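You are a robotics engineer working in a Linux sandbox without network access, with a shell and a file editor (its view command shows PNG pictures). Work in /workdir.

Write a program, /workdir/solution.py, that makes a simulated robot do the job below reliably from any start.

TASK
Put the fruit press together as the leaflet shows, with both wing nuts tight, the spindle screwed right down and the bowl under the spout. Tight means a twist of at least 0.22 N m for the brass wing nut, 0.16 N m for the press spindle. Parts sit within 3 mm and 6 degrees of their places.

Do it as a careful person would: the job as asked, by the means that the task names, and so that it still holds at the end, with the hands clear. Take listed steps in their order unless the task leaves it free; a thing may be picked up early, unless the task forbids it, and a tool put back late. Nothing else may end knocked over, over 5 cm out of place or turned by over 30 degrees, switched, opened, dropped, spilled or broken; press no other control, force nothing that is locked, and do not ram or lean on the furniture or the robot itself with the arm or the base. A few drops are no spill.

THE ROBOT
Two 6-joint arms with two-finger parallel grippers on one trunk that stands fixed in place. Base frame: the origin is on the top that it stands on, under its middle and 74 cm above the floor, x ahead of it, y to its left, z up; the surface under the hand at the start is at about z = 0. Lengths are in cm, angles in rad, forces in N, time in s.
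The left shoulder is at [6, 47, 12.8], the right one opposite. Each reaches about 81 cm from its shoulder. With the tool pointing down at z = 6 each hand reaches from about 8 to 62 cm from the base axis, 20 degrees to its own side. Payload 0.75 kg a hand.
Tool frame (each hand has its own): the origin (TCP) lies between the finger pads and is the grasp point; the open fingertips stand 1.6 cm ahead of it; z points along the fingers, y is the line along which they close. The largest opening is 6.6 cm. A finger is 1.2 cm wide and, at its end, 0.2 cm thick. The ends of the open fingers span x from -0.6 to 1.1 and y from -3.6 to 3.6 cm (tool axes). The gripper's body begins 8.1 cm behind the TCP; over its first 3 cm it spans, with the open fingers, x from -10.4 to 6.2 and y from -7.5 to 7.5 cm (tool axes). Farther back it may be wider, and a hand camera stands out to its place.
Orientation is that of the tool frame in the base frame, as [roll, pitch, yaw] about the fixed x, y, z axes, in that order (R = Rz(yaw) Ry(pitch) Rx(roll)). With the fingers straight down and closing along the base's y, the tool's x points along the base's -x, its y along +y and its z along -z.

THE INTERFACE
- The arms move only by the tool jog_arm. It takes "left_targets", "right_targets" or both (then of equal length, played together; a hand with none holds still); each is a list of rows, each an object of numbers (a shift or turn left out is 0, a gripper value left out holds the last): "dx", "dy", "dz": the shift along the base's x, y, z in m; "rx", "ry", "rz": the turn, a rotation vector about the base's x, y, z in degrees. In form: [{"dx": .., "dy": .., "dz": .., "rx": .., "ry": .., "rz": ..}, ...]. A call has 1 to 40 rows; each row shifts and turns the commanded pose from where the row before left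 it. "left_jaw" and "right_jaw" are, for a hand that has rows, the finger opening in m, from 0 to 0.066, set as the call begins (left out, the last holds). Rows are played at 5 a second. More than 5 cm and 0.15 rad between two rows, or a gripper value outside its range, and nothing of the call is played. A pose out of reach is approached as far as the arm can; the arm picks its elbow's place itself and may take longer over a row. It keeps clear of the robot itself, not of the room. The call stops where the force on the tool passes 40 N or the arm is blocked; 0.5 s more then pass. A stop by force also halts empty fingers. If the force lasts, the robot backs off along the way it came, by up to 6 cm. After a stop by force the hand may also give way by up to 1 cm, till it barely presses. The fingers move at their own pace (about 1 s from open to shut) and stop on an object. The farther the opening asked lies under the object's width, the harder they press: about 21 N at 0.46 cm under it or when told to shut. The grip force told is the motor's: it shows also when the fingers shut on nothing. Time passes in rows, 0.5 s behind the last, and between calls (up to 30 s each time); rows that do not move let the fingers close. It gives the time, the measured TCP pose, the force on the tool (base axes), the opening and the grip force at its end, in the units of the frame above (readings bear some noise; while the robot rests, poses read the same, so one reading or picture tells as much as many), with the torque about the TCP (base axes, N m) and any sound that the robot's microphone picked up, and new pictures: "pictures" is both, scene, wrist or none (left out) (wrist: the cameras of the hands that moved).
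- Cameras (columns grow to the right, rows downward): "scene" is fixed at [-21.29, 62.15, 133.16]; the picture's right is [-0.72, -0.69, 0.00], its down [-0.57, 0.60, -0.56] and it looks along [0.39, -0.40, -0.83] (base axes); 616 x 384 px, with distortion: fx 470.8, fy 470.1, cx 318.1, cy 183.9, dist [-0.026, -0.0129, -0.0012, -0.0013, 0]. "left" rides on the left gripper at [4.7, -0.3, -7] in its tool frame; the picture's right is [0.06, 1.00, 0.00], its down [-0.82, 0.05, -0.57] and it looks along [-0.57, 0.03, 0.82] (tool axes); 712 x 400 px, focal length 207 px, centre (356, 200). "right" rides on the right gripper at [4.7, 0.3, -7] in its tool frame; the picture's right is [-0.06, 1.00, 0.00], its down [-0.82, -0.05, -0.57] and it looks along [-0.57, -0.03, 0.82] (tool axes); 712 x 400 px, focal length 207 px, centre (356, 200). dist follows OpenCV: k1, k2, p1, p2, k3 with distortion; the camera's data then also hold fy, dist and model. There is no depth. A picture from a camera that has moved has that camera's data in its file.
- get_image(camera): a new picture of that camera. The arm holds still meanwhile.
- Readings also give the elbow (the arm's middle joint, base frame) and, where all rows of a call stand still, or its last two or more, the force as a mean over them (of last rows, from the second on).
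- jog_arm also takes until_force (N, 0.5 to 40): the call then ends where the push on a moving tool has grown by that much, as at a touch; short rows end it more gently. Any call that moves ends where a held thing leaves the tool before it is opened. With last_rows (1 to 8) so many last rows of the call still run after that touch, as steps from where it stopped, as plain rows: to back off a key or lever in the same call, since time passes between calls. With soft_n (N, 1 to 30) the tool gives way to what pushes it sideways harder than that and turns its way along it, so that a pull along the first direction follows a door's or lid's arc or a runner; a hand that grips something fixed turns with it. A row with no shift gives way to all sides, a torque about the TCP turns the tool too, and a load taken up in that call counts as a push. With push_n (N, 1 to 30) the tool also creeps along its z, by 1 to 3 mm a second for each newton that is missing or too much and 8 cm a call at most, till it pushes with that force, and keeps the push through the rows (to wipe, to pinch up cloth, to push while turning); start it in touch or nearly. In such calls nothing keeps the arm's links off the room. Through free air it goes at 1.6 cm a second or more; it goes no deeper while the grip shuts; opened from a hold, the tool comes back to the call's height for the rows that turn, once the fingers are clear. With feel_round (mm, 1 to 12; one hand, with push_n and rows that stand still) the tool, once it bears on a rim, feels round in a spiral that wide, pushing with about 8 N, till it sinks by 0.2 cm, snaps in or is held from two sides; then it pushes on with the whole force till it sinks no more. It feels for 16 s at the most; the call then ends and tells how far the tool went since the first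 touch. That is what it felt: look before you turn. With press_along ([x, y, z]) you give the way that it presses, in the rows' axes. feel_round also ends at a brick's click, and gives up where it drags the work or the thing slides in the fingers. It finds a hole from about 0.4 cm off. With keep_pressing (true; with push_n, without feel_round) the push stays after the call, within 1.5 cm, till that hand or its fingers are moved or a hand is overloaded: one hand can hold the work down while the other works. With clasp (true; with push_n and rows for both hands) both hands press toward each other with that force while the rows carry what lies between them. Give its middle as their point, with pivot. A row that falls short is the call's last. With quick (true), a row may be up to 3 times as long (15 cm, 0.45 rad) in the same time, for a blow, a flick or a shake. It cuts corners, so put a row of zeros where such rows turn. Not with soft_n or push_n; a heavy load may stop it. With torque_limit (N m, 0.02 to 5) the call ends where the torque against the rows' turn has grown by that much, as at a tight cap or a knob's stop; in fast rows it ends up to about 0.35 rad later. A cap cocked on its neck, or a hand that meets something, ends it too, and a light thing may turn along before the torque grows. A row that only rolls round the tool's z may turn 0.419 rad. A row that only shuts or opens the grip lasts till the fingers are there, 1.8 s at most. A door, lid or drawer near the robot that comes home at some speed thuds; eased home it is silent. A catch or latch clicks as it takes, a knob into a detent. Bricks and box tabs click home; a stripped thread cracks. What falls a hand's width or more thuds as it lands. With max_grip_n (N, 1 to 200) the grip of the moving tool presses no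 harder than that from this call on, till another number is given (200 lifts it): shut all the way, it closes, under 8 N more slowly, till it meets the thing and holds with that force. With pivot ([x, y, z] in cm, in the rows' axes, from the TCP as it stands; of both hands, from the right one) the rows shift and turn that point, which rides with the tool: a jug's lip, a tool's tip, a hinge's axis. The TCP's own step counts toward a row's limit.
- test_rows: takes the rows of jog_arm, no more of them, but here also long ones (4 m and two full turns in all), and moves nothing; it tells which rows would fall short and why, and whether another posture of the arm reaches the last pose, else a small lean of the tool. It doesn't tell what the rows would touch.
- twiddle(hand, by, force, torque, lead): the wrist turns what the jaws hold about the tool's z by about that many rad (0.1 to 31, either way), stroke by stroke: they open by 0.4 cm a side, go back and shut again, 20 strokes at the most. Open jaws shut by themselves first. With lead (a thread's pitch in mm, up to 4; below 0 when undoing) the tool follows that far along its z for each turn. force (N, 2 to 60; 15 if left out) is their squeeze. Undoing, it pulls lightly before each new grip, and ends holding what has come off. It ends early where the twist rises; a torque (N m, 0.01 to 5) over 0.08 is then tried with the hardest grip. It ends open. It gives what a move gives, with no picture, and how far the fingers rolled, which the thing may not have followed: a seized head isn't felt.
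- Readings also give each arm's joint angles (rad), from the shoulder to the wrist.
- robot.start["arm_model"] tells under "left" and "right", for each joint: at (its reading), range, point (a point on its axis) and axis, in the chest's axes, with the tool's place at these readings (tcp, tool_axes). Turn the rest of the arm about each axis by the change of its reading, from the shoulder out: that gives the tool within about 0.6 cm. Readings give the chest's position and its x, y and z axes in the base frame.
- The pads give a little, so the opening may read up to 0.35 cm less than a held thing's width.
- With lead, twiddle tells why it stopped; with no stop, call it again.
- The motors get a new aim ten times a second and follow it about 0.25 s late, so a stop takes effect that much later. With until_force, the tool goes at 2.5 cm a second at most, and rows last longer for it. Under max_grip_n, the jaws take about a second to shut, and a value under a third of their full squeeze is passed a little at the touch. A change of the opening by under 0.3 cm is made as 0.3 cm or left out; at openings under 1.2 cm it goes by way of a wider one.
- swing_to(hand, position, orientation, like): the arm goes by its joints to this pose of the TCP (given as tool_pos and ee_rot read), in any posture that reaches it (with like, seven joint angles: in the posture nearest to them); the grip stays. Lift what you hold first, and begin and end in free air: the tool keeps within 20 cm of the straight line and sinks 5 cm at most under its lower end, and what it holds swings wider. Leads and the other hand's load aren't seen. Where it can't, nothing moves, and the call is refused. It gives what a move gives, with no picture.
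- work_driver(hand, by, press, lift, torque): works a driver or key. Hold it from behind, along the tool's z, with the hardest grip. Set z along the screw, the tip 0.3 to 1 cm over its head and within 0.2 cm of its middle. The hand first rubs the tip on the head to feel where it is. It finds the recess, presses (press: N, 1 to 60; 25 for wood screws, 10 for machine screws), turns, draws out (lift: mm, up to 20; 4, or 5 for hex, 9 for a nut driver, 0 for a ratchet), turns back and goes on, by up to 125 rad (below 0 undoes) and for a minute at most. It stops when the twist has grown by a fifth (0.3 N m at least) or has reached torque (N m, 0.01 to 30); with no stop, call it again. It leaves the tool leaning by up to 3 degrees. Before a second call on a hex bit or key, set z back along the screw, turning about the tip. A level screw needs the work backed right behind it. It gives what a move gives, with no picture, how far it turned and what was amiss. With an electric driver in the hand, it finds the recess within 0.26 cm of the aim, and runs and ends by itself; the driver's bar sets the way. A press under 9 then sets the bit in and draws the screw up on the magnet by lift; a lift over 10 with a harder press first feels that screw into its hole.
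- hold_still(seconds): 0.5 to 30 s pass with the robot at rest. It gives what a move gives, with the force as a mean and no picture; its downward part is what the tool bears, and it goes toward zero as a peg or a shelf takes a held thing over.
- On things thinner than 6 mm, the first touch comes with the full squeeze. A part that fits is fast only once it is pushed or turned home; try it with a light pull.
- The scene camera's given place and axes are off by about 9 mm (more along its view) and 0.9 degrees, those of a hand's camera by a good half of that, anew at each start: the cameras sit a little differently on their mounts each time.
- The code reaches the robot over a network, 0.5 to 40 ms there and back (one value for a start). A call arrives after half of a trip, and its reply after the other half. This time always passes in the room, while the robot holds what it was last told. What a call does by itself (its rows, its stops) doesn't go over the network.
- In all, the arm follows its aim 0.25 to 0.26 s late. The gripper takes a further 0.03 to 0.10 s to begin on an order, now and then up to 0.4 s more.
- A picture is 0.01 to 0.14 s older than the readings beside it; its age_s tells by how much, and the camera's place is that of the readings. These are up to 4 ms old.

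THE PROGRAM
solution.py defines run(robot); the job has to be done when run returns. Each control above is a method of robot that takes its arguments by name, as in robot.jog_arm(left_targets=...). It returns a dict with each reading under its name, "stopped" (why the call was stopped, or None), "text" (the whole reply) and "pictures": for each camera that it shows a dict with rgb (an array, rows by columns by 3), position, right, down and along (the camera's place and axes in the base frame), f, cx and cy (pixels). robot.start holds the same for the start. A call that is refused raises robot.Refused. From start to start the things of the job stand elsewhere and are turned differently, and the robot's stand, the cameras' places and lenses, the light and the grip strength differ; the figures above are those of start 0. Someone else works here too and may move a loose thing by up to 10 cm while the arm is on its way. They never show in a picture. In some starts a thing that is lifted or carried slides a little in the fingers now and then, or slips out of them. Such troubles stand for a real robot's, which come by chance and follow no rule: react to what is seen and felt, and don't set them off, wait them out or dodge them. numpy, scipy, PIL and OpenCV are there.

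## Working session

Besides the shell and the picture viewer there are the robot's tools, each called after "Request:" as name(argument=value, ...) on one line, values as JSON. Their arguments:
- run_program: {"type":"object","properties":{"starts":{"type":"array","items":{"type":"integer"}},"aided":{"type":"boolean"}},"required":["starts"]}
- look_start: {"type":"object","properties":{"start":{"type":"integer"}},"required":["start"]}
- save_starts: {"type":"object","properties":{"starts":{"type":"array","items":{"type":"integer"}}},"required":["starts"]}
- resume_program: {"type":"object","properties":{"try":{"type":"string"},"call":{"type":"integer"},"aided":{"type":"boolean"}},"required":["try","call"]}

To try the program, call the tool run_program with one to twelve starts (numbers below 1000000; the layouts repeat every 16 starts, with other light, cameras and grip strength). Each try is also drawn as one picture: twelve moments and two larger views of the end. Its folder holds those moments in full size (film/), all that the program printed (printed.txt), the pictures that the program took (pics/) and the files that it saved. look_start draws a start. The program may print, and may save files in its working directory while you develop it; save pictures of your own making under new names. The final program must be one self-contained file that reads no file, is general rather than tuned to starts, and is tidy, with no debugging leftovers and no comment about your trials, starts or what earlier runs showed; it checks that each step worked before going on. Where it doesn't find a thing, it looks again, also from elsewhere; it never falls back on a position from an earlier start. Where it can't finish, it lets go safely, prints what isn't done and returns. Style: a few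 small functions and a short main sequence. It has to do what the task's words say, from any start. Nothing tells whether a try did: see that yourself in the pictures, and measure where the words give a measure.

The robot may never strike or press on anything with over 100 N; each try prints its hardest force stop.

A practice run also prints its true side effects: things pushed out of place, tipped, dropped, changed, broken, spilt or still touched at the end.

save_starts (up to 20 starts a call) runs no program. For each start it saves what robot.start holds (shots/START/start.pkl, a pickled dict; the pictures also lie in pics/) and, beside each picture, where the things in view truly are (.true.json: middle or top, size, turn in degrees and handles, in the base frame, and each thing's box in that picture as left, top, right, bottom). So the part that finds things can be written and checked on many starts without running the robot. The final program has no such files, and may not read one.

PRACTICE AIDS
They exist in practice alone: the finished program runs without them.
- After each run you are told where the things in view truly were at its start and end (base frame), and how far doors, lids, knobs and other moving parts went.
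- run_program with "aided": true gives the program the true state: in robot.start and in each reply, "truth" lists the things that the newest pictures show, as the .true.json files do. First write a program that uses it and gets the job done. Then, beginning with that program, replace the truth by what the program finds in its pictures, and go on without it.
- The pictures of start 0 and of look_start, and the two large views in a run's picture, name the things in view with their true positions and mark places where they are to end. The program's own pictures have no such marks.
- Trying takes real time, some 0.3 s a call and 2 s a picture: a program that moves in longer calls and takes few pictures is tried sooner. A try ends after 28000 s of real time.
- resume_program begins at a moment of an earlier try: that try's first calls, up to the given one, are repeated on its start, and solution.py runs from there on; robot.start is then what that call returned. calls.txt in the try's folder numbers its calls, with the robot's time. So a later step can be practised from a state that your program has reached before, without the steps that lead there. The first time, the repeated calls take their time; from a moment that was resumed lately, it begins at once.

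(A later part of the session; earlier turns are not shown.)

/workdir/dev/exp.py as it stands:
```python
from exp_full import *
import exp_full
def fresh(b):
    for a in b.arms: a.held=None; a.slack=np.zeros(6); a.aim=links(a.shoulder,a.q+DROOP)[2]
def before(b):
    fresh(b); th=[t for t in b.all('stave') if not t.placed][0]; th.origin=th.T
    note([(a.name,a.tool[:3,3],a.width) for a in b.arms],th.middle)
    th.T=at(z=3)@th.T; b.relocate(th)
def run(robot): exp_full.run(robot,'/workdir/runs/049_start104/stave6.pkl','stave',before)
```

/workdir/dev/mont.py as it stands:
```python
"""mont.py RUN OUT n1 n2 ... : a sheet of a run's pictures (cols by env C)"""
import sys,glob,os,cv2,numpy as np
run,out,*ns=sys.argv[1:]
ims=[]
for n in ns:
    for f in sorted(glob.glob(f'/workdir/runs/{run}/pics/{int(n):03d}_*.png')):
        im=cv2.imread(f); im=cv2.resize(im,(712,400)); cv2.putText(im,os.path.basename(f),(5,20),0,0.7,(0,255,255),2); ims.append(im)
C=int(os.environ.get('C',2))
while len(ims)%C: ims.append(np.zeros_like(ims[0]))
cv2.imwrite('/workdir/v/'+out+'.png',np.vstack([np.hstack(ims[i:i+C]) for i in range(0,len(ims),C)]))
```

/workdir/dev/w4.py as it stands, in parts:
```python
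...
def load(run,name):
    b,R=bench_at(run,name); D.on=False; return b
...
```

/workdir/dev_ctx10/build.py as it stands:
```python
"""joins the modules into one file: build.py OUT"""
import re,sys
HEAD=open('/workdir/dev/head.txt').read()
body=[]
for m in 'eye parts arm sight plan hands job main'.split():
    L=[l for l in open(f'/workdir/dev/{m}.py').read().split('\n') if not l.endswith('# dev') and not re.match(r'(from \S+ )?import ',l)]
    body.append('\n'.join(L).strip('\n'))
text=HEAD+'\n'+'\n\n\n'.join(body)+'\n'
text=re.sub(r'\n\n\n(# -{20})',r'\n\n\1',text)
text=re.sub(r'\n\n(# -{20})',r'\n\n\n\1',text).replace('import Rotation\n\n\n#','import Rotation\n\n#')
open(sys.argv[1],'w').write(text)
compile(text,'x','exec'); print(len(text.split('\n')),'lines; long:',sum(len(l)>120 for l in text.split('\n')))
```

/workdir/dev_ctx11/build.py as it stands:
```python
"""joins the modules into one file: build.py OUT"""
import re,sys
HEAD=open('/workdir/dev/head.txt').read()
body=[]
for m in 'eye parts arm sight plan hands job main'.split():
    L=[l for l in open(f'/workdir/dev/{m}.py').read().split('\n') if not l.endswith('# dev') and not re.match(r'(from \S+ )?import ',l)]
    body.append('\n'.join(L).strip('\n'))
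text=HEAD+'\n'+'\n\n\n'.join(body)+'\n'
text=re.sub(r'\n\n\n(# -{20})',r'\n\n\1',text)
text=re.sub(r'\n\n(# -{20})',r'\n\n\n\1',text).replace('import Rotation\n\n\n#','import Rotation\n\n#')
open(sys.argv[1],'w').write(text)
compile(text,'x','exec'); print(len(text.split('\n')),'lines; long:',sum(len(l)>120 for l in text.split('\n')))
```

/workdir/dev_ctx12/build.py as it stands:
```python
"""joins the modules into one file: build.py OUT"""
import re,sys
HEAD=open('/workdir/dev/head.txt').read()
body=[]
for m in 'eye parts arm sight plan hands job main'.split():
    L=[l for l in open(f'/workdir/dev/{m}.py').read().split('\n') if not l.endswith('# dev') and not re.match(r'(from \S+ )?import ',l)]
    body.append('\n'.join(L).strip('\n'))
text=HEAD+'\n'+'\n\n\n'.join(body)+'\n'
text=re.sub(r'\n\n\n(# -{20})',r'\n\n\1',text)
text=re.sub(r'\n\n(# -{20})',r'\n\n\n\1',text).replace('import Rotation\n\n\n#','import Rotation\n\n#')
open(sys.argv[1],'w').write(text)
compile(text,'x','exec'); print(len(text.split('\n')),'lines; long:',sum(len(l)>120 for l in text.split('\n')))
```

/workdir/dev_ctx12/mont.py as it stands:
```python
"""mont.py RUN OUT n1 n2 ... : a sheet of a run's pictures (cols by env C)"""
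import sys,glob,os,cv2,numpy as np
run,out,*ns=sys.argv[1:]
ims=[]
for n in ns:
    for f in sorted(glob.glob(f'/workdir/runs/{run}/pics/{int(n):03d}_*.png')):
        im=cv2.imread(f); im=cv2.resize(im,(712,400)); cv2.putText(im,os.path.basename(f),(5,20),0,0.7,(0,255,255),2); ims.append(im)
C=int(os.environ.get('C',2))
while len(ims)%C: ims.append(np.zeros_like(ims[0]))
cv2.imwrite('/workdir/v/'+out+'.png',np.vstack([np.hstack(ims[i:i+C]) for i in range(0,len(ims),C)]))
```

```bash
cd /workdir; echo "from exp_full import run" > dev/exp.py; cp -r dev dev_ctx13; python dev/build.py /workdir/solution.py; grep -nE "note\(|show\(|keep\(|truth|open\(" solution.py; wc -l solution.py; python - <<'E'
import ast,builtins
src=open('/workdir/solution.py').read(); t=ast.parse(src)
defined=set(dir(builtins))
for n in ast.walk(t):
    if isinstance(n,(ast.FunctionDef,ast.ClassDef)): defined.add(n.name)
    elif isinstance(n,ast.Name) and isinstance(n.ctx,(ast.Store,)): defined.add(n.id)
    elif isinstance(n,ast.arg): defined.add(n.arg)
    elif isinstance(n,(ast.Import,ast.ImportFrom)):
        for a in n.names: defined.add((a.asname or a.name).split('.')[0])
    elif isinstance(n,ast.ExceptHandler) and n.name: defined.add(n.name)
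used={n.id for n in ast.walk(t) if isinstance(n,ast.Name) and isinstance(n.ctx,ast.Load)}
print('undefined',used-defined)
attrs={n.attr for n in ast.walk(t) if isinstance(n,ast.Attribute)}
top=[n.name for n in ast.walk(t) if isinstance(n,(ast.FunctionDef,ast.ClassDef))]
print('unused',[x for x in top if x not in used|attrs])
E
cp solution.py built_ctx13_a.py
```

```text
1934 lines; long: 0
1933 solution.py
undefined set()
unused ['__init__', '__init__', '__init__', '__init__', '__init__', '__init__', '__init__', '__init__', '__init__']
```

Request:
run_program(starts=[116,117,118,119,120,121,122,123,124,125,126,127])

```text
start 116: the program ran to its end; ended at 2277 s after 1184 calls; force stops 0; side effects: none; picture: runs/052_start116/film.png
truly, at the start (base frame, cm): press stave middle [45.9, 31.1, 4.6], turned -83.0 degrees; press stave middle [46.4, 27.1, 4.6], turned -83.0 degrees; press stave middle [46.9, 23.2, 4.6], turned -83.0 degrees; press stave middle [47.3, 19.2, 4.6], turned -83.0 degrees; press stave middle [52.5, 31.9, 4.6], turned -83.0 degrees; press stave middle [52.9, 27.9, 4.6], turned -83.0 degrees; press stave middle [53.4, 23.9, 4.6], turned -83.0 degrees; press stave middle [53.9, 20.0, 4.6], turned -83.0 degrees; press hoop middle [51.1, 47.8, 0.9], turned -171.0 degrees; drain grid middle [30.2, 25.6, 0.8], turned -137.0 degrees; pressing plate middle [35.8, -27.1, 1.9], turned 166.0 degrees; packing block middle [16.7, -13.3, 1.2], turned 50.0 degrees; cross beam middle [50.8, -33.4, 1.1], turned -94.0 degrees; cider bowl middle [19.8, -29.4, 1.7], turned 9.0 degrees; brass wing nut middle [29.6, -39.6, 1.1], turned -76.0 degrees; brass wing nut middle [34.2, -41.4, 1.1], turned 91.0 degrees
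truly, at the end (base frame, cm): press stave middle [34.7, 2.5, 10.4], turned 158.0 degrees; press stave middle [38.4, -6.3, 10.4], turned -112.0 degrees; press stave middle [38.4, 6.3, 10.4], turned -67.0 degrees; press stave middle [47.2, -2.6, 10.4], turned 158.0 degrees; press stave middle [43.7, -6.3, 10.4], turned -68.0 degrees; press stave middle [34.7, -2.6, 10.4], turned -157.0 degrees; press stave middle [47.2, 2.6, 10.4], turned -157.0 degrees; press stave middle [43.6, 6.3, 10.4], turned -112.0 degrees; press hoop middle [41.0, -0.1, 13.9], turned -23.0 degrees; drain grid middle [41.0, -0.1, 7.2], turned 90.0 degrees; pressing plate middle [41.1, 0.1, 9.9], turned 165.0 degrees; packing block middle [41.0, -0.1, 13.0], turned 0.0 degrees; cross beam middle [41.0, 0.0, 17.6], turned -90.0 degrees; cider bowl middle [28.3, 0.1, 3.1], turned 9.0 degrees; brass wing nut middle [41.0, -11.8, 18.9], turned -21.0 degrees; brass wing nut middle [41.0, 11.8, 18.9], turned 60.0 degrees

start 117: the program ran to its end; ended at 2827 s after 1442 calls; force stops 0; side effects: none; picture: runs/052_start117/film.png
truly, at the start (base frame, cm): press stave middle [36.2, 33.6, 4.6], turned -74.0 degrees; press stave middle [37.3, 29.7, 4.6], turned -74.0 degrees; press stave middle [38.4, 25.9, 4.6], turned -74.0 degrees; press stave middle [39.5, 22.0, 4.6], turned -74.0 degrees; press stave middle [42.5, 35.4, 4.6], turned -74.0 degrees; press stave middle [43.6, 31.5, 4.6], turned -74.0 degrees; press stave middle [44.7, 27.7, 4.6], turned -74.0 degrees; press stave middle [45.8, 23.9, 4.6], turned -74.0 degrees; press hoop middle [63.0, 48.1, 0.9], turned 108.0 degrees; drain grid middle [37.9, 51.2, 0.8], turned 55.0 degrees; pressing plate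 middle [36.0, -28.5, 1.9], turned -137.0 degrees; packing block middle [16.4, -17.6, 1.2], turned -66.0 degrees; cross beam middle [49.6, -36.7, 1.1], turned 81.0 degrees; cider bowl middle [7.5, -21.4, 1.7], turned 150.0 degrees; brass wing nut middle [20.8, -32.1, 1.1], turned -69.0 degrees; brass wing nut middle [24.2, -54.0, 1.1], turned 11.0 degrees
truly, at the end (base frame, cm): press stave middle [38.3, -6.3, 10.4], turned -112.0 degrees; press stave middle [38.4, 6.3, 10.4], turned -67.0 degrees; press stave middle [34.7, 2.5, 10.4], turned 158.0 degrees; press stave middle [47.2, 2.6, 10.4], turned -157.0 degrees; press stave middle [43.6, -6.2, 10.4], turned -68.0 degrees; press stave middle [34.9, -2.5, 10.4], turned -158.0 degrees; press stave middle [47.2, -2.6, 10.4], turned 158.0 degrees; press stave middle [43.6, 6.3, 10.4], turned -113.0 degrees; press hoop middle [40.8, 0.0, 13.9], turned 23.0 degrees; drain grid middle [41.1, 0.3, 7.2], turned -90.0 degrees; pressing plate middle [41.1, 0.0, 9.9], turned -138.0 degrees; packing block middle [41.1, 0.1, 13.0], turned -90.0 degrees; cross beam middle [40.9, 0.0, 17.6], turned 90.0 degrees; cider bowl middle [28.2, 0.0, 3.1], turned -14.0 degrees; brass wing nut middle [41.0, -11.8, 19.0], turned -172.0 degrees; brass wing nut middle [41.0, 11.8, 18.9], turned 86.0 degrees

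start 118: the program ran to its end; ended at 2254 s after 1133 calls; force stops 0; side effects: none; picture: runs/052_start118/film.png
truly, at the start (base frame, cm): press stave middle [42.3, 43.7, 4.6], turned -95.0 degrees; press stave middle [41.9, 39.7, 4.6], turned -95.0 degrees; press stave middle [41.5, 35.7, 4.6], turned -95.0 degrees; press stave middle [41.2, 31.7, 4.6], turned -95.0 degrees; press stave middle [48.8, 43.1, 4.6], turned -95.0 degrees; press stave middle [48.5, 39.1, 4.6], turned -95.0 degrees; press stave middle [48.1, 35.1, 4.6], turned -95.0 degrees; press stave middle [47.8, 31.2, 4.6], turned -95.0 degrees; press hoop middle [32.9, 60.2, 0.9], turned -87.0 degrees; drain grid middle [23.8, 42.9, 0.8], turned -28.0 degrees; pressing plate middle [40.9, -13.0, 1.9], turned -176.0 degrees; packing block middle [25.3, -23.6, 1.2], turned 125.0 degrees; cross beam middle [51.0, -22.0, 1.1], turned -90.0 degrees; cider bowl middle [22.8, -6.1, 1.7], turned 46.0 degrees; brass wing nut middle [28.3, -16.0, 1.1], turned 19.0 degrees; brass wing nut middle [25.3, -34.4, 1.1], turned 40.0 degrees
truly, at the end (base frame, cm): press stave middle [34.6, 7.4, 10.4], turned -157.0 degrees; press stave middle [38.4, 16.2, 10.4], turned -68.0 degrees; press stave middle [38.4, 3.8, 10.4], turned -112.0 degrees; press stave middle [34.8, 12.6, 10.4], turned 158.0 degrees; press stave middle [47.3, 7.4, 10.4], turned 158.0 degrees; press stave middle [43.5, 3.7, 10.4], turned 112.0 degrees; press stave middle [47.4, 12.6, 10.4], turned -158.0 degrees; press hoop middle [41.0, 10.0, 13.9], turned -67.0 degrees; drain grid middle [41.1, 10.1, 7.2], turned -90.0 degrees; pressing plate middle [41.1, 10.0, 9.9], turned -178.0 degrees; packing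 block middle [41.0, 9.9, 13.0], turned 180.0 degrees; cross beam middle [41.0, 10.1, 17.6], turned -90.0 degrees; cider bowl middle [28.2, 10.0, 3.1], turned 167.0 degrees; brass wing nut middle [41.0, -1.8, 19.0], turned 35.0 degrees; press spindle middle [41.0, 10.1, 17.9], turned -118.0 degrees; screw holder middle [40.1, -38.4, 1.5], turned -127.0 degrees

start 119: the program ran to its end; ended at 2216 s after 1131 calls; force stops 0; side effects: none; picture: runs/052_start119/film.png
truly, at the start (base frame, cm): press stave middle [40.6, 46.7, 4.6], turned -96.0 degrees; press stave middle [40.2, 42.7, 4.6], turned -96.0 degrees; press stave middle [39.8, 38.8, 4.6], turned -96.0 degrees; press stave middle [39.3, 34.8, 4.6], turned -96.0 degrees; press stave middle [47.2, 46.0, 4.6], turned -96.0 degrees; press stave middle [46.8, 42.0, 4.6], turned -96.0 degrees; press stave middle [46.3, 38.1, 4.6], turned -96.0 degrees; press stave middle [45.9, 34.1, 4.6], turned -96.0 degrees; press hoop middle [14.2, 26.0, 0.9], turned 179.0 degrees; drain grid middle [21.5, 54.9, 0.8], turned -42.0 degrees; pressing plate middle [42.3, -16.1, 1.9], turned -95.0 degrees; packing block middle [24.6, -50.1, 1.2], turned -135.0 degrees; cross beam middle [51.8, -23.1, 1.1], turned -90.0 degrees; cider bowl middle [30.0, -16.8, 1.7], turned -110.0 degrees; brass wing nut middle [42.0, -26.7, 1.1], turned 76.0 degrees; brass wing nut middle [27.9, -37.8, 1.1], turned 128.0 degrees
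truly, at the end (base frame, cm): press stave middle [34.7, 7.4, 10.4], turned -157.0 degrees; press stave middle [34.6, 12.6, 10.4], turned 157.0 degrees; press stave middle [38.4, 3.7, 10.4], turned -113.0 degrees; press stave middle [47.2, 12.6, 10.4], turned -157.0 degrees; press stave middle [38.4, 16.3, 10.4], turned -68.0 degrees; press stave middle [43.5, 3.7, 10.4], turned 112.0 degrees; press stave middle [47.3, 7.4, 10.4], turned 158.0 degrees; press hoop middle [41.0, 10.0, 13.9], turned -158.0 degrees; drain grid middle [41.1, 10.2, 7.2], turned 90.0 degrees; pressing plate middle [41.0, 10.0, 9.9], turned -146.0 degrees; packing block middle [41.0, 10.0, 13.0], turned -90.0 degrees; cross beam middle [41.0, 10.1, 17.6], turned -90.0 degrees; cider bowl middle [28.3, 10.1, 3.1], turned -121.0 degrees; brass wing nut middle [41.0, 21.8, 18.9], turned 12.0 degrees; brass wing nut middle [41.0, -1.8, 19.0], turned -151.0 degrees; press spindle middle [41.0, 10.1, 17.9], turned -117.0 degrees

start 120: the program ran to its end; ended at 2597 s after 1318 calls; force stops 0; side effects: none; picture: runs/052_start120/film.png
truly, at the start (base frame, cm): press stave middle [37.8, 20.9, 4.6], turned -87.0 degrees; press stave middle [38.0, 16.9, 4.6], turned -87.0 degrees; press stave middle [38.2, 12.9, 4.6], turned -87.0 degrees; press stave middle [38.4, 8.9, 4.6], turned -87.0 degrees; press stave middle [44.4, 21.2, 4.6], turned -87.0 degrees; press stave middle [44.6, 17.2, 4.6], turned -87.0 degrees; press stave middle [44.8, 13.2, 4.6], turned -87.0 degrees; press stave middle [45.0, 9.2, 4.6], turned -87.0 degrees; press hoop middle [55.0, 36.4, 0.9], turned -22.0 degrees; drain grid middle [19.3, 26.4, 0.8], turned -139.0 degrees; pressing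 plate middle [16.8, -27.7, 1.9], turned 45.0 degrees; packing block middle [32.2, -69.8, 1.2], turned 92.0 degrees; cross beam middle [50.7, -39.5, 1.1], turned -85.0 degrees; cider bowl middle [28.6, -44.0, 1.7], turned 179.0 degrees; brass wing nut middle [34.7, -53.6, 1.1], turned -133.0 degrees; brass wing nut middle [51.9, -67.4, 1.1], turned 87.0 degrees
truly, at the end (base frame, cm): press stave middle [38.4, -16.2, 10.4], turned 68.0 degrees; press stave middle [38.4, -3.8, 10.4], turned 112.0 degrees; press stave middle [34.7, -12.5, 10.4], turned -157.0 degrees; press stave middle [47.3, -7.5, 10.4], turned 22.0 degrees; press stave middle [34.8, -7.4, 10.4], turned 157.0 degrees; press stave middle [47.2, -12.6, 10.4], turned 158.0 degrees; press stave middle [43.6, -16.3, 10.4], turned 113.0 degrees; press stave middle [43.5, -3.7, 10.4], turned -112.0 degrees; press hoop middle [41.0, -10.1, 13.9], turned -23.0 degrees; drain grid middle [41.1, -10.0, 7.2], turned -90.0 degrees; pressing plate middle [41.1, -9.9, 9.9], turned 43.0 degrees; packing block middle [41.0, -10.0, 13.0], turned 90.0 degrees; cross beam middle [41.0, -10.0, 17.6], turned 90.0 degrees; cider bowl middle [28.3, -10.1, 3.1], turned -151.0 degrees; brass wing nut middle [41.0, 1.8, 19.0], turned -130.0 degrees; brass wing nut middle [41.0, -21.8, 18.9], turned -29.0 degrees

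start 121: the program ran to its end; ended at 2377 s after 1204 calls; force stops 0; side effects: none; picture: runs/052_start121/film.png
truly, at the start (base frame, cm): press stave middle [37.8, 31.2, 4.6], turned -88.0 degrees; press stave middle [37.9, 27.2, 4.6], turned -88.0 degrees; press stave middle [38.0, 23.2, 4.6], turned -88.0 degrees; press stave middle [38.1, 19.2, 4.6], turned -88.0 degrees; press stave middle [44.4, 31.4, 4.6], turned -88.0 degrees; press stave middle [44.5, 27.4, 4.6], turned -88.0 degrees; press stave middle [44.6, 23.4, 4.6], turned -88.0 degrees; press stave middle [44.7, 19.4, 4.6], turned -88.0 degrees; press hoop middle [56.1, 48.7, 0.9], turned 38.0 degrees; drain grid middle [18.7, 35.1, 0.8], turned -127.0 degrees; pressing plate middle [39.5, -24.7, 1.9], turned -68.0 degrees; packing block middle [19.6, -33.2, 1.2], turned -90.0 degrees; cross beam middle [51.7, -31.7, 1.1], turned -94.0 degrees; cider bowl middle [22.2, -19.9, 1.7], turned -90.0 degrees; brass wing nut middle [43.4, -36.4, 1.1], turned 100.0 degrees; brass wing nut middle [35.3, -56.0, 1.1], turned -49.0 degrees
truly, at the end (base frame, cm): press stave middle [34.8, -2.6, 10.4], turned -157.0 degrees; press stave middle [38.4, 6.3, 10.4], turned -67.0 degrees; press stave middle [34.8, 2.5, 10.4], turned 157.0 degrees; press stave middle [38.4, -6.4, 10.4], turned -112.0 degrees; press stave middle [43.5, -6.3, 10.4], turned -67.0 degrees; press stave middle [47.3, 2.6, 10.4], turned -158.0 degrees; press stave middle [43.6, 6.3, 10.4], turned -112.0 degrees; press stave middle [47.2, -2.6, 10.4], turned -22.0 degrees; press hoop middle [41.0, -0.1, 13.9], turned 23.0 degrees; drain grid middle [41.1, 0.1, 7.2], turned -90.0 degrees; pressing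 plate middle [41.0, 0.0, 9.9], turned -70.0 degrees; packing block middle [41.0, 0.1, 13.0], turned 180.0 degrees; cross beam middle [41.0, 0.0, 17.6], turned -90.0 degrees; cider bowl middle [28.3, 0.0, 3.1], turned -93.0 degrees; brass wing nut middle [41.0, 11.8, 18.9], turned -131.0 degrees; press spindle middle [41.0, 0.0, 17.9], turned 94.0 degrees

start 122: the program ran to its end; ended at 2405 s after 1230 calls; force stops 0; side effects: none; picture: runs/052_start122/film.png
truly, at the start (base frame, cm): press stave middle [33.7, 26.0, 4.6], turned -57.0 degrees; press stave middle [35.8, 22.6, 4.6], turned -57.0 degrees; press stave middle [38.0, 19.2, 4.6], turned -57.0 degrees; press stave middle [40.1, 15.8, 4.6], turned -57.0 degrees; press stave middle [39.2, 29.5, 4.6], turned -57.0 degrees; press stave middle [41.4, 26.1, 4.6], turned -57.0 degrees; press stave middle [43.5, 22.8, 4.6], turned -57.0 degrees; press stave middle [45.7, 19.4, 4.6], turned -57.0 degrees; press hoop middle [7.5, 20.1, 0.9], turned -9.0 degrees; drain grid middle [31.6, 50.0, 0.8], turned 37.0 degrees; pressing plate middle [29.1, -29.5, 1.9], turned -107.0 degrees; packing block middle [28.3, -62.2, 1.2], turned -178.0 degrees; cross beam middle [46.8, -35.6, 1.1], turned -92.0 degrees; cider bowl middle [8.0, -29.0, 1.7], turned 0.0 degrees; brass wing nut middle [19.4, -33.7, 1.1], turned 90.0 degrees; press spindle middle [29.9, -52.4, 3.6], turned -55.0 degrees
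truly, at the end (base frame, cm): press stave middle [38.7, -11.3, 10.4], turned -67.0 degrees; press stave middle [29.7, -7.7, 10.4], turned -158.0 degrees; press stave middle [33.4, -11.3, 10.4], turned 67.0 degrees; press stave middle [42.3, -7.7, 10.4], turned -23.0 degrees; press stave middle [29.7, -2.4, 10.4], turned 157.0 degrees; press stave middle [33.4, 1.4, 10.4], turned -68.0 degrees; press stave middle [42.3, -2.4, 10.4], turned -158.0 degrees; press stave middle [38.6, 1.3, 10.4], turned -112.0 degrees; press hoop middle [36.0, -5.0, 13.9], turned -23.0 degrees; drain grid middle [36.0, -5.0, 7.2], turned -90.0 degrees; pressing plate middle [36.1, -5.0, 9.9], turned -104.0 degrees; packing block middle [36.0, -5.0, 13.0], turned 180.0 degrees; cross beam middle [36.1, -4.9, 17.6], turned -90.0 degrees; cider bowl middle [23.2, -5.0, 3.1], turned 167.0 degrees; brass wing nut middle [36.0, -16.8, 19.0], turned -18.0 degrees; brass wing nut middle [36.0, 6.8, 18.9], turned -131.0 degrees

start 123: the program ran to its end; ended at 1982 s after 953 calls; force stops 0; side effects: none; picture: runs/052_start123/film.png
truly, at the start (base frame, cm): press stave middle [33.3, 35.3, 4.6], turned -87.0 degrees; press stave middle [33.5, 31.3, 4.6], turned -87.0 degrees; press stave middle [33.7, 27.3, 4.6], turned -87.0 degrees; press stave middle [33.9, 23.3, 4.6], turned -87.0 degrees; press stave middle [39.8, 35.6, 4.6], turned -87.0 degrees; press stave middle [40.0, 31.6, 4.6], turned -87.0 degrees; press stave middle [40.2, 27.6, 4.6], turned -87.0 degrees; press stave middle [40.4, 23.6, 4.6], turned -87.0 degrees; press hoop middle [42.8, 53.8, 0.9], turned -172.0 degrees; drain grid middle [8.7, 21.8, 0.8], turned -171.0 degrees; pressing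 plate middle [33.0, -16.1, 1.9], turned -144.0 degrees; packing block middle [39.7, -32.3, 1.2], turned -95.0 degrees; cross beam middle [46.0, -25.8, 1.1], turned -89.0 degrees; cider bowl middle [13.9, -20.7, 1.7], turned -84.0 degrees; brass wing nut middle [21.6, -28.1, 1.1], turned -15.0 degrees; brass wing nut middle [17.5, -37.5, 1.1], turned -131.0 degrees
truly, at the end (base frame, cm): press stave middle [42.2, 7.6, 10.4], turned -158.0 degrees; press stave middle [29.7, 2.4, 10.4], turned -157.0 degrees; press stave middle [38.6, 11.3, 10.4], turned -112.0 degrees; press stave middle [29.7, 7.6, 10.4], turned 158.0 degrees; press stave middle [33.4, -1.3, 10.4], turned -112.0 degrees; press stave middle [42.3, 2.5, 10.4], turned 157.0 degrees; press stave middle [38.6, -1.3, 10.4], turned -67.0 degrees; press stave middle [33.4, 11.3, 10.4], turned 112.0 degrees; press hoop middle [35.9, 5.1, 13.9], turned -157.0 degrees; drain grid middle [36.1, 5.1, 7.2], turned -89.0 degrees; pressing plate middle [36.0, 5.0, 9.9], turned -98.0 degrees; packing block middle [35.9, 5.0, 13.0], turned 0.0 degrees; cross beam middle [36.1, 4.9, 17.6], turned -90.0 degrees; cider bowl middle [13.9, -20.7, 1.7], turned -84.0 degrees; brass wing nut middle [36.0, -6.8, 19.0], turned 27.0 degrees; brass wing nut middle [36.0, 16.8, 18.9], turned 148.0 degrees
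Stopped: the spindle is lost. Not done: spindle, bowl.

start 124: the program ran to its end; ended at 2308 s after 1148 calls; force stops 0; side effects: none; picture: runs/052_start124/film.png
truly, at the start (base frame, cm): press stave middle [33.1, 32.4, 4.6], turned -86.0 degrees; press stave middle [33.4, 28.4, 4.6], turned -86.0 degrees; press stave middle [33.7, 24.4, 4.6], turned -86.0 degrees; press stave middle [33.9, 20.4, 4.6], turned -86.0 degrees; press stave middle [39.7, 32.8, 4.6], turned -86.0 degrees; press stave middle [40.0, 28.8, 4.6], turned -86.0 degrees; press stave middle [40.2, 24.8, 4.6], turned -86.0 degrees; press stave middle [40.5, 20.9, 4.6], turned -86.0 degrees; press hoop middle [57.3, 35.6, 0.9], turned -93.0 degrees; drain grid middle [34.0, 44.1, 0.8], turned 103.0 degrees; pressing plate middle [39.4, -27.9, 1.9], turned -86.0 degrees; packing block middle [21.3, -22.8, 1.2], turned -167.0 degrees; cross beam middle [50.4, -32.1, 1.1], turned -87.0 degrees; cider bowl middle [13.5, -27.4, 1.7], turned 105.0 degrees; brass wing nut middle [25.0, -34.3, 1.1], turned 95.0 degrees; brass wing nut middle [22.3, -44.8, 1.1], turned 25.0 degrees
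truly, at the end (base frame, cm): press stave middle [38.4, 6.3, 10.4], turned -68.0 degrees; press stave middle [34.7, 2.6, 10.4], turned 157.0 degrees; press stave middle [47.3, 2.6, 10.4], turned -157.0 degrees; press stave middle [38.4, -6.3, 10.4], turned -113.0 degrees; press stave middle [34.7, -2.6, 10.4], turned -158.0 degrees; press stave middle [43.6, 6.3, 10.4], turned -112.0 degrees; press stave middle [43.6, -6.3, 10.4], turned -68.0 degrees; press hoop middle [41.1, 0.1, 13.9], turned 157.0 degrees; drain grid middle [41.0, 0.1, 7.2], turned 90.0 degrees; pressing plate middle [41.0, 0.0, 9.9], turned -88.0 degrees; packing block middle [40.9, 0.1, 13.0], turned 178.0 degrees; cross beam middle [41.1, 0.1, 17.6], turned 90.0 degrees; cider bowl middle [28.2, 0.1, 3.1], turned -37.0 degrees; brass wing nut middle [41.0, 11.8, 18.9], turned 74.0 degrees; press spindle middle [41.1, 0.1, 17.9], turned 88.0 degrees; screw holder middle [41.5, -46.5, 1.5], turned -90.0 degrees

start 125: the program ran to its end; ended at 2275 s after 1103 calls; force stops 0; side effects: none; picture: runs/052_start125/film.png
truly, at the start (base frame, cm): press stave middle [42.1, 40.6, 4.6], turned -119.0 degrees; press stave middle [40.1, 37.1, 4.6], turned -119.0 degrees; press stave middle [38.1, 33.6, 4.6], turned -119.0 degrees; press stave middle [36.2, 30.1, 4.6], turned -119.0 degrees; press stave middle [47.8, 37.4, 4.6], turned -119.0 degrees; press stave middle [45.9, 33.9, 4.6], turned -119.0 degrees; press stave middle [43.9, 30.4, 4.6], turned -119.0 degrees; press stave middle [41.9, 26.9, 4.6], turned -119.0 degrees; press hoop middle [47.6, 56.7, 0.9], turned 171.0 degrees; drain grid middle [25.0, 58.7, 0.8], turned 137.0 degrees; pressing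 plate middle [54.5, 10.4, 1.9], turned 13.0 degrees; packing block middle [10.8, -23.3, 1.2], turned 42.0 degrees; cross beam middle [39.7, -24.5, 1.1], turned -87.0 degrees; cider bowl middle [7.6, -8.6, 1.7], turned -169.0 degrees; brass wing nut middle [17.8, -27.7, 1.1], turned -72.0 degrees; brass wing nut middle [21.0, -51.7, 1.1], turned -162.0 degrees
truly, at the end (base frame, cm): press stave middle [24.7, 2.3, 10.4], turned -158.0 degrees; press stave middle [37.2, 2.4, 10.4], turned 158.0 degrees; press stave middle [28.4, -1.2, 10.4], turned -113.0 degrees; press stave middle [24.8, 7.6, 10.4], turned 158.0 degrees; press stave middle [33.5, 11.3, 10.4], turned -113.0 degrees; press stave middle [33.7, -1.3, 10.4], turned 112.0 degrees; press hoop middle [31.0, 5.0, 13.9], turned 158.0 degrees; drain grid middle [31.0, 5.1, 7.2], turned 90.0 degrees; pressing plate middle [31.0, 5.0, 9.9], turned 18.0 degrees; packing block middle [30.9, 5.1, 13.0], turned 0.0 degrees; cross beam middle [30.9, 4.9, 17.6], turned 90.0 degrees; cider bowl middle [18.2, 5.0, 3.1], turned -24.0 degrees; brass wing nut middle [31.0, -6.8, 19.0], turned 163.0 degrees; brass wing nut middle [31.0, 16.8, 18.9], turned -161.0 degrees; press spindle middle [30.9, 4.9, 17.9], turned 118.0 degrees; screw holder middle [31.5, -41.5, 1.5], turned -90.0 degrees

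start 126: the program ran to its end; ended at 2342 s after 1196 calls; force stops 0; side effects: none; picture: runs/052_start126/film.png
truly, at the start (base frame, cm): press stave middle [52.3, 44.5, 4.6], turned -115.0 degrees; press stave middle [50.6, 40.9, 4.6], turned -115.0 degrees; press stave middle [48.9, 37.3, 4.6], turned -115.0 degrees; press stave middle [47.2, 33.6, 4.6], turned -115.0 degrees; press stave middle [58.3, 41.8, 4.6], turned -115.0 degrees; press stave middle [56.6, 38.1, 4.6], turned -115.0 degrees; press stave middle [54.9, 34.5, 4.6], turned -115.0 degrees; press stave middle [53.2, 30.9, 4.6], turned -115.0 degrees; press hoop middle [52.7, 61.3, 0.9], turned 63.0 degrees; drain grid middle [16.3, 28.8, 0.8], turned 175.0 degrees; pressing plate middle [61.1, 15.0, 1.9], turned -32.0 degrees; packing block middle [14.5, -33.5, 1.2], turned 30.0 degrees; cross beam middle [48.4, -26.4, 1.1], turned -93.0 degrees; cider bowl middle [14.9, -12.4, 1.7], turned -90.0 degrees; brass wing nut middle [25.6, -19.4, 1.1], turned -1.0 degrees; brass wing nut middle [39.2, -52.2, 1.1], turned -155.0 degrees
truly, at the end (base frame, cm): press stave middle [38.4, 3.7, 10.4], turned -113.0 degrees; press stave middle [34.7, 12.6, 10.4], turned 158.0 degrees; press stave middle [38.3, 16.3, 10.4], turned -67.0 degrees; press stave middle [47.3, 7.4, 10.4], turned 158.0 degrees; press stave middle [43.6, 16.3, 10.4], turned -112.0 degrees; press stave middle [34.7, 7.4, 10.4], turned -157.0 degrees; press stave middle [43.7, 3.7, 10.4], turned 113.0 degrees; press hoop middle [41.0, 9.9, 13.9], turned 68.0 degrees; drain grid middle [41.0, 10.0, 7.2], turned -90.0 degrees; pressing plate middle [41.0, 10.1, 9.9], turned -17.0 degrees;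 packing block middle [41.1, 10.0, 13.0], turned -1.0 degrees; cross beam middle [41.0, 10.1, 17.6], turned -90.0 degrees; cider bowl middle [28.4, 10.0, 3.1], turned 17.0 degrees; brass wing nut middle [41.0, 21.8, 18.9], turned 151.0 degrees; press spindle middle [41.0, 10.1, 17.9], turned 104.0 degrees; screw holder middle [40.8, -37.9, 1.5], turned -92.0 degrees

start 127: the program ran to its end; ended at 2291 s after 1196 calls; force stops 0; side effects: none; picture: runs/052_start127/film.png
truly, at the start (base frame, cm): press stave middle [53.7, 35.1, 4.6], turned -129.0 degrees; press stave middle [51.2, 31.9, 4.6], turned -129.0 degrees; press stave middle [48.7, 28.8, 4.6], turned -129.0 degrees; press stave middle [46.2, 25.7, 4.6], turned -129.0 degrees; press stave middle [58.9, 30.9, 4.6], turned -129.0 degrees; press stave middle [56.4, 27.8, 4.6], turned -129.0 degrees; press stave middle [53.9, 24.7, 4.6], turned -129.0 degrees; press stave middle [51.4, 21.6, 4.6], turned -129.0 degrees; press hoop middle [50.6, 51.9, 0.9], turned 139.0 degrees; drain grid middle [24.0, 38.5, 0.8], turned 90.0 degrees; pressing plate middle [39.2, -20.4, 1.9], turned -96.0 degrees; packing block middle [28.1, -51.6, 1.2], turned 47.0 degrees; cross beam middle [45.0, -44.8, 1.1], turned -98.0 degrees; cider bowl middle [25.5, -16.1, 1.7], turned -129.0 degrees; brass wing nut middle [3.3, -25.0, 1.1], turned 4.0 degrees; brass wing nut middle [19.8, -38.2, 1.1], turned 122.0 degrees
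truly, at the end (base frame, cm): press stave middle [42.2, 2.4, 10.4], turned 157.0 degrees; press stave middle [38.6, -1.2, 10.4], turned -68.0 degrees; press stave middle [38.6, 11.3, 10.4], turned -112.0 degrees; press stave middle [29.7, 2.4, 10.4], turned -157.0 degrees; press stave middle [33.4, -1.3, 10.4], turned -112.0 degrees; press stave middle [42.3, 7.6, 10.4], turned -157.0 degrees; press stave middle [29.7, 7.5, 10.4], turned 158.0 degrees; press stave middle [33.5, 11.3, 10.4], turned -67.0 degrees; press hoop middle [36.0, 5.1, 13.9], turned 158.0 degrees; drain grid middle [35.9, 5.1, 7.2], turned 92.0 degrees; pressing plate middle [35.9, 4.9, 9.9], turned -96.0 degrees; packing block middle [36.1, 5.0, 13.0], turned -91.0 degrees; cross beam middle [36.1, 5.1, 17.6], turned -90.0 degrees; cider bowl middle [23.3, 4.9, 3.1], turned -121.0 degrees; brass wing nut middle [36.0, -6.8, 18.9], turned -173.0 degrees; brass wing nut middle [36.0, 16.8, 18.9], turned 18.0 degrees
```

```bash
cd /workdir
ls runs/052_start123 runs/052_start123/film; ls runs/052_start123/pics | grep png | tail -75 | tr '\n' ' '; for s in 116 117 118 119 120 121 122 123 124 125 126 127; do echo -n "$s: "; cat runs/052_start$s/printed.txt; echo; done
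```

```text
runs/052_start123:
calls.txt
film
film.png
pics
printed.txt
solution.py

runs/052_start123/film:
00_0s.png
01_78s.png
02_117s.png
03_198s.png
04_324s.png
05_498s.png
06_683s.png
07_944s.png
08_1167s.png
09_1437s.png
10_1683s.png
11_1982s.png
522_left.png 524_left.png 528_left.png 531_right.png 533_right.png 539_right.png 541_right.png 544_right.png 559_right.png 561_right.png 571_right.png 583_right.png 593_right.png 608_right.png 620_right.png 631_right.png 643_right.png 655_right.png 668_right.png 680_right.png 691_right.png 703_right.png 715_right.png 726_right.png 728_right.png 730_right.png 738_right.png 740_right.png 746_right.png 749_left.png 751_left.png 759_left.png 761_left.png 763_left.png 774_left.png 776_left.png 788_left.png 798_left.png 810_left.png 821_left.png 831_left.png 842_left.png 854_left.png 865_left.png 876_left.png 887_left.png 897_left.png 908_left.png 919_left.png 931_left.png 941_left.png 944_right.png 946_right.png 954_right.png 957_right.png 960_right.png 969_left.png 971_left.png 974_right.png 976_right.png 981_left.png 982_left.png 983_left.png 984_left.png 985_left.png 986_left.png 987_left.png 989_right.png 990_right.png 991_right.png 992_right.png 993_right.png 994_right.png 995_right.png 999_left.png 116: 
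117: 
118: 
119: 
120: 
121: 
122: 
123: Stopped: the spindle is lost. Not done: spindle, bowl.

124: 
125: 
126: 
127: 
```

View /workdir/runs/052_start123/film.png

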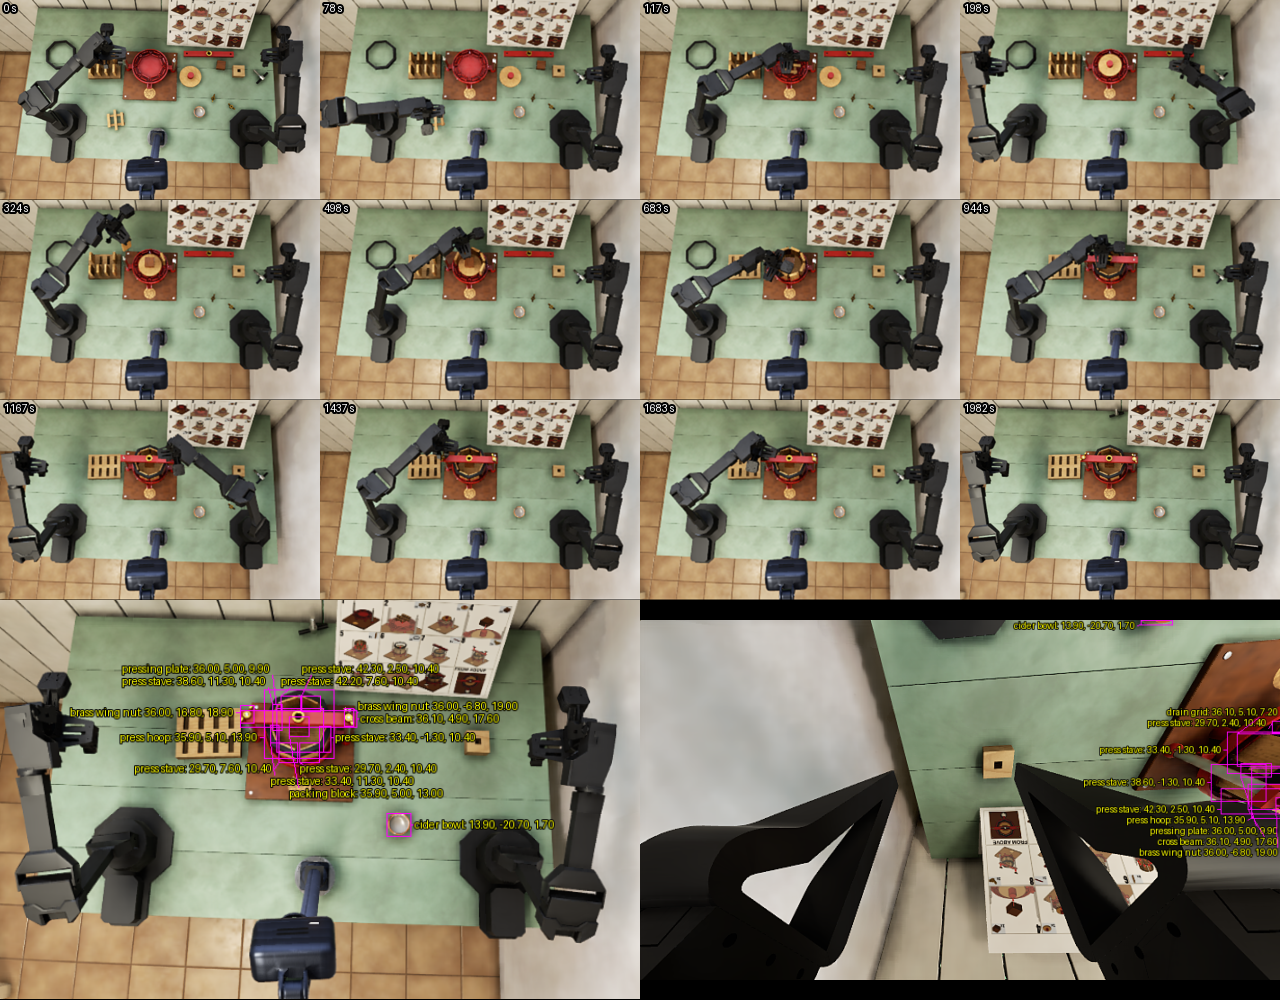

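```bash
cd /workdir; python dev/mont.py 052_start123 m 954 957 960 969 971 974; python - <<'E'
import json,glob
for n in (944,946,954,957,960,969,971,974,976):
    f=glob.glob(f'/workdir/runs/052_start123/pics/{n}_*.json')[0]; d=json.load(open(f)); print(n,{k:d[k] for k in d if k in('position','t','age_s')})
E
tail -90 runs/052_start123/calls.txt | cut -c1-60 | head -40 | tr '\n' ';'
```

```text
944 {'position': [30.63, -56.97, 10.76], 'age_s': 0.12}
946 {'position': [31.25, -56.31, 10.96], 'age_s': 0.102}
954 {'position': [31.43, -55.99, 10.29], 'age_s': 0.104}
957 {'position': [29.71, 1.79, 27.98], 'age_s': 0.114}
960 {'position': [29.71, 1.14, 28.89], 'age_s': 0.123}
969 {'position': [21.21, 5.9, 33.79], 'age_s': 0.097}
971 {'position': [37.36, 18.04, 34.57], 'age_s': 0.106}
974 {'position': [36.53, -13.59, 34.6], 'age_s': 0.107}
976 {'position': [19.45, -4.79, 34.12], 'age_s': 0.106}
864 1768.6 s jog_arm;865 1770.4 s jog_arm;866 1771.5 s jog_arm;867 1772.7 s jog_arm;868 1774.6 s jog_arm;869 1775.3 s jog_arm;870 1776.9 s jog_arm;871 1778.0 s jog_arm;872 1779.2 s jog_arm;873 1780.3 s jog_arm;874 1782.7 s jog_arm;875 1784.4 s jog_arm;876 1785.6 s jog_arm;877 1786.7 s jog_arm;878 1788.7 s jog_arm;879 1789.4 s jog_arm;880 1794.6 s jog_arm;881 1798.5 s jog_arm;882 1799.2 s jog_arm;883 1800.8 s jog_arm;884 1801.6 s jog_arm;885 1802.8 s jog_arm;886 1804.8 s jog_arm;887 1805.9 s jog_arm;888 1807.1 s jog_arm;889 1808.2 s jog_arm;890 1809.2 s jog_arm;891 1811.0 s jog_arm;892 1811.7 s jog_arm;893 1822.2 s jog_arm;894 1823.5 s jog_arm;895 1824.3 s jog_arm;896 1826.2 s jog_arm;897 1827.3 s jog_arm;898 1828.1 s jog_arm;899 1830.0 s jog_arm;900 1831.1 s jog_arm;901 1832.3 s jog_arm;902 1834.2 s jog_arm;903 1835.3 s jog_arm;
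```

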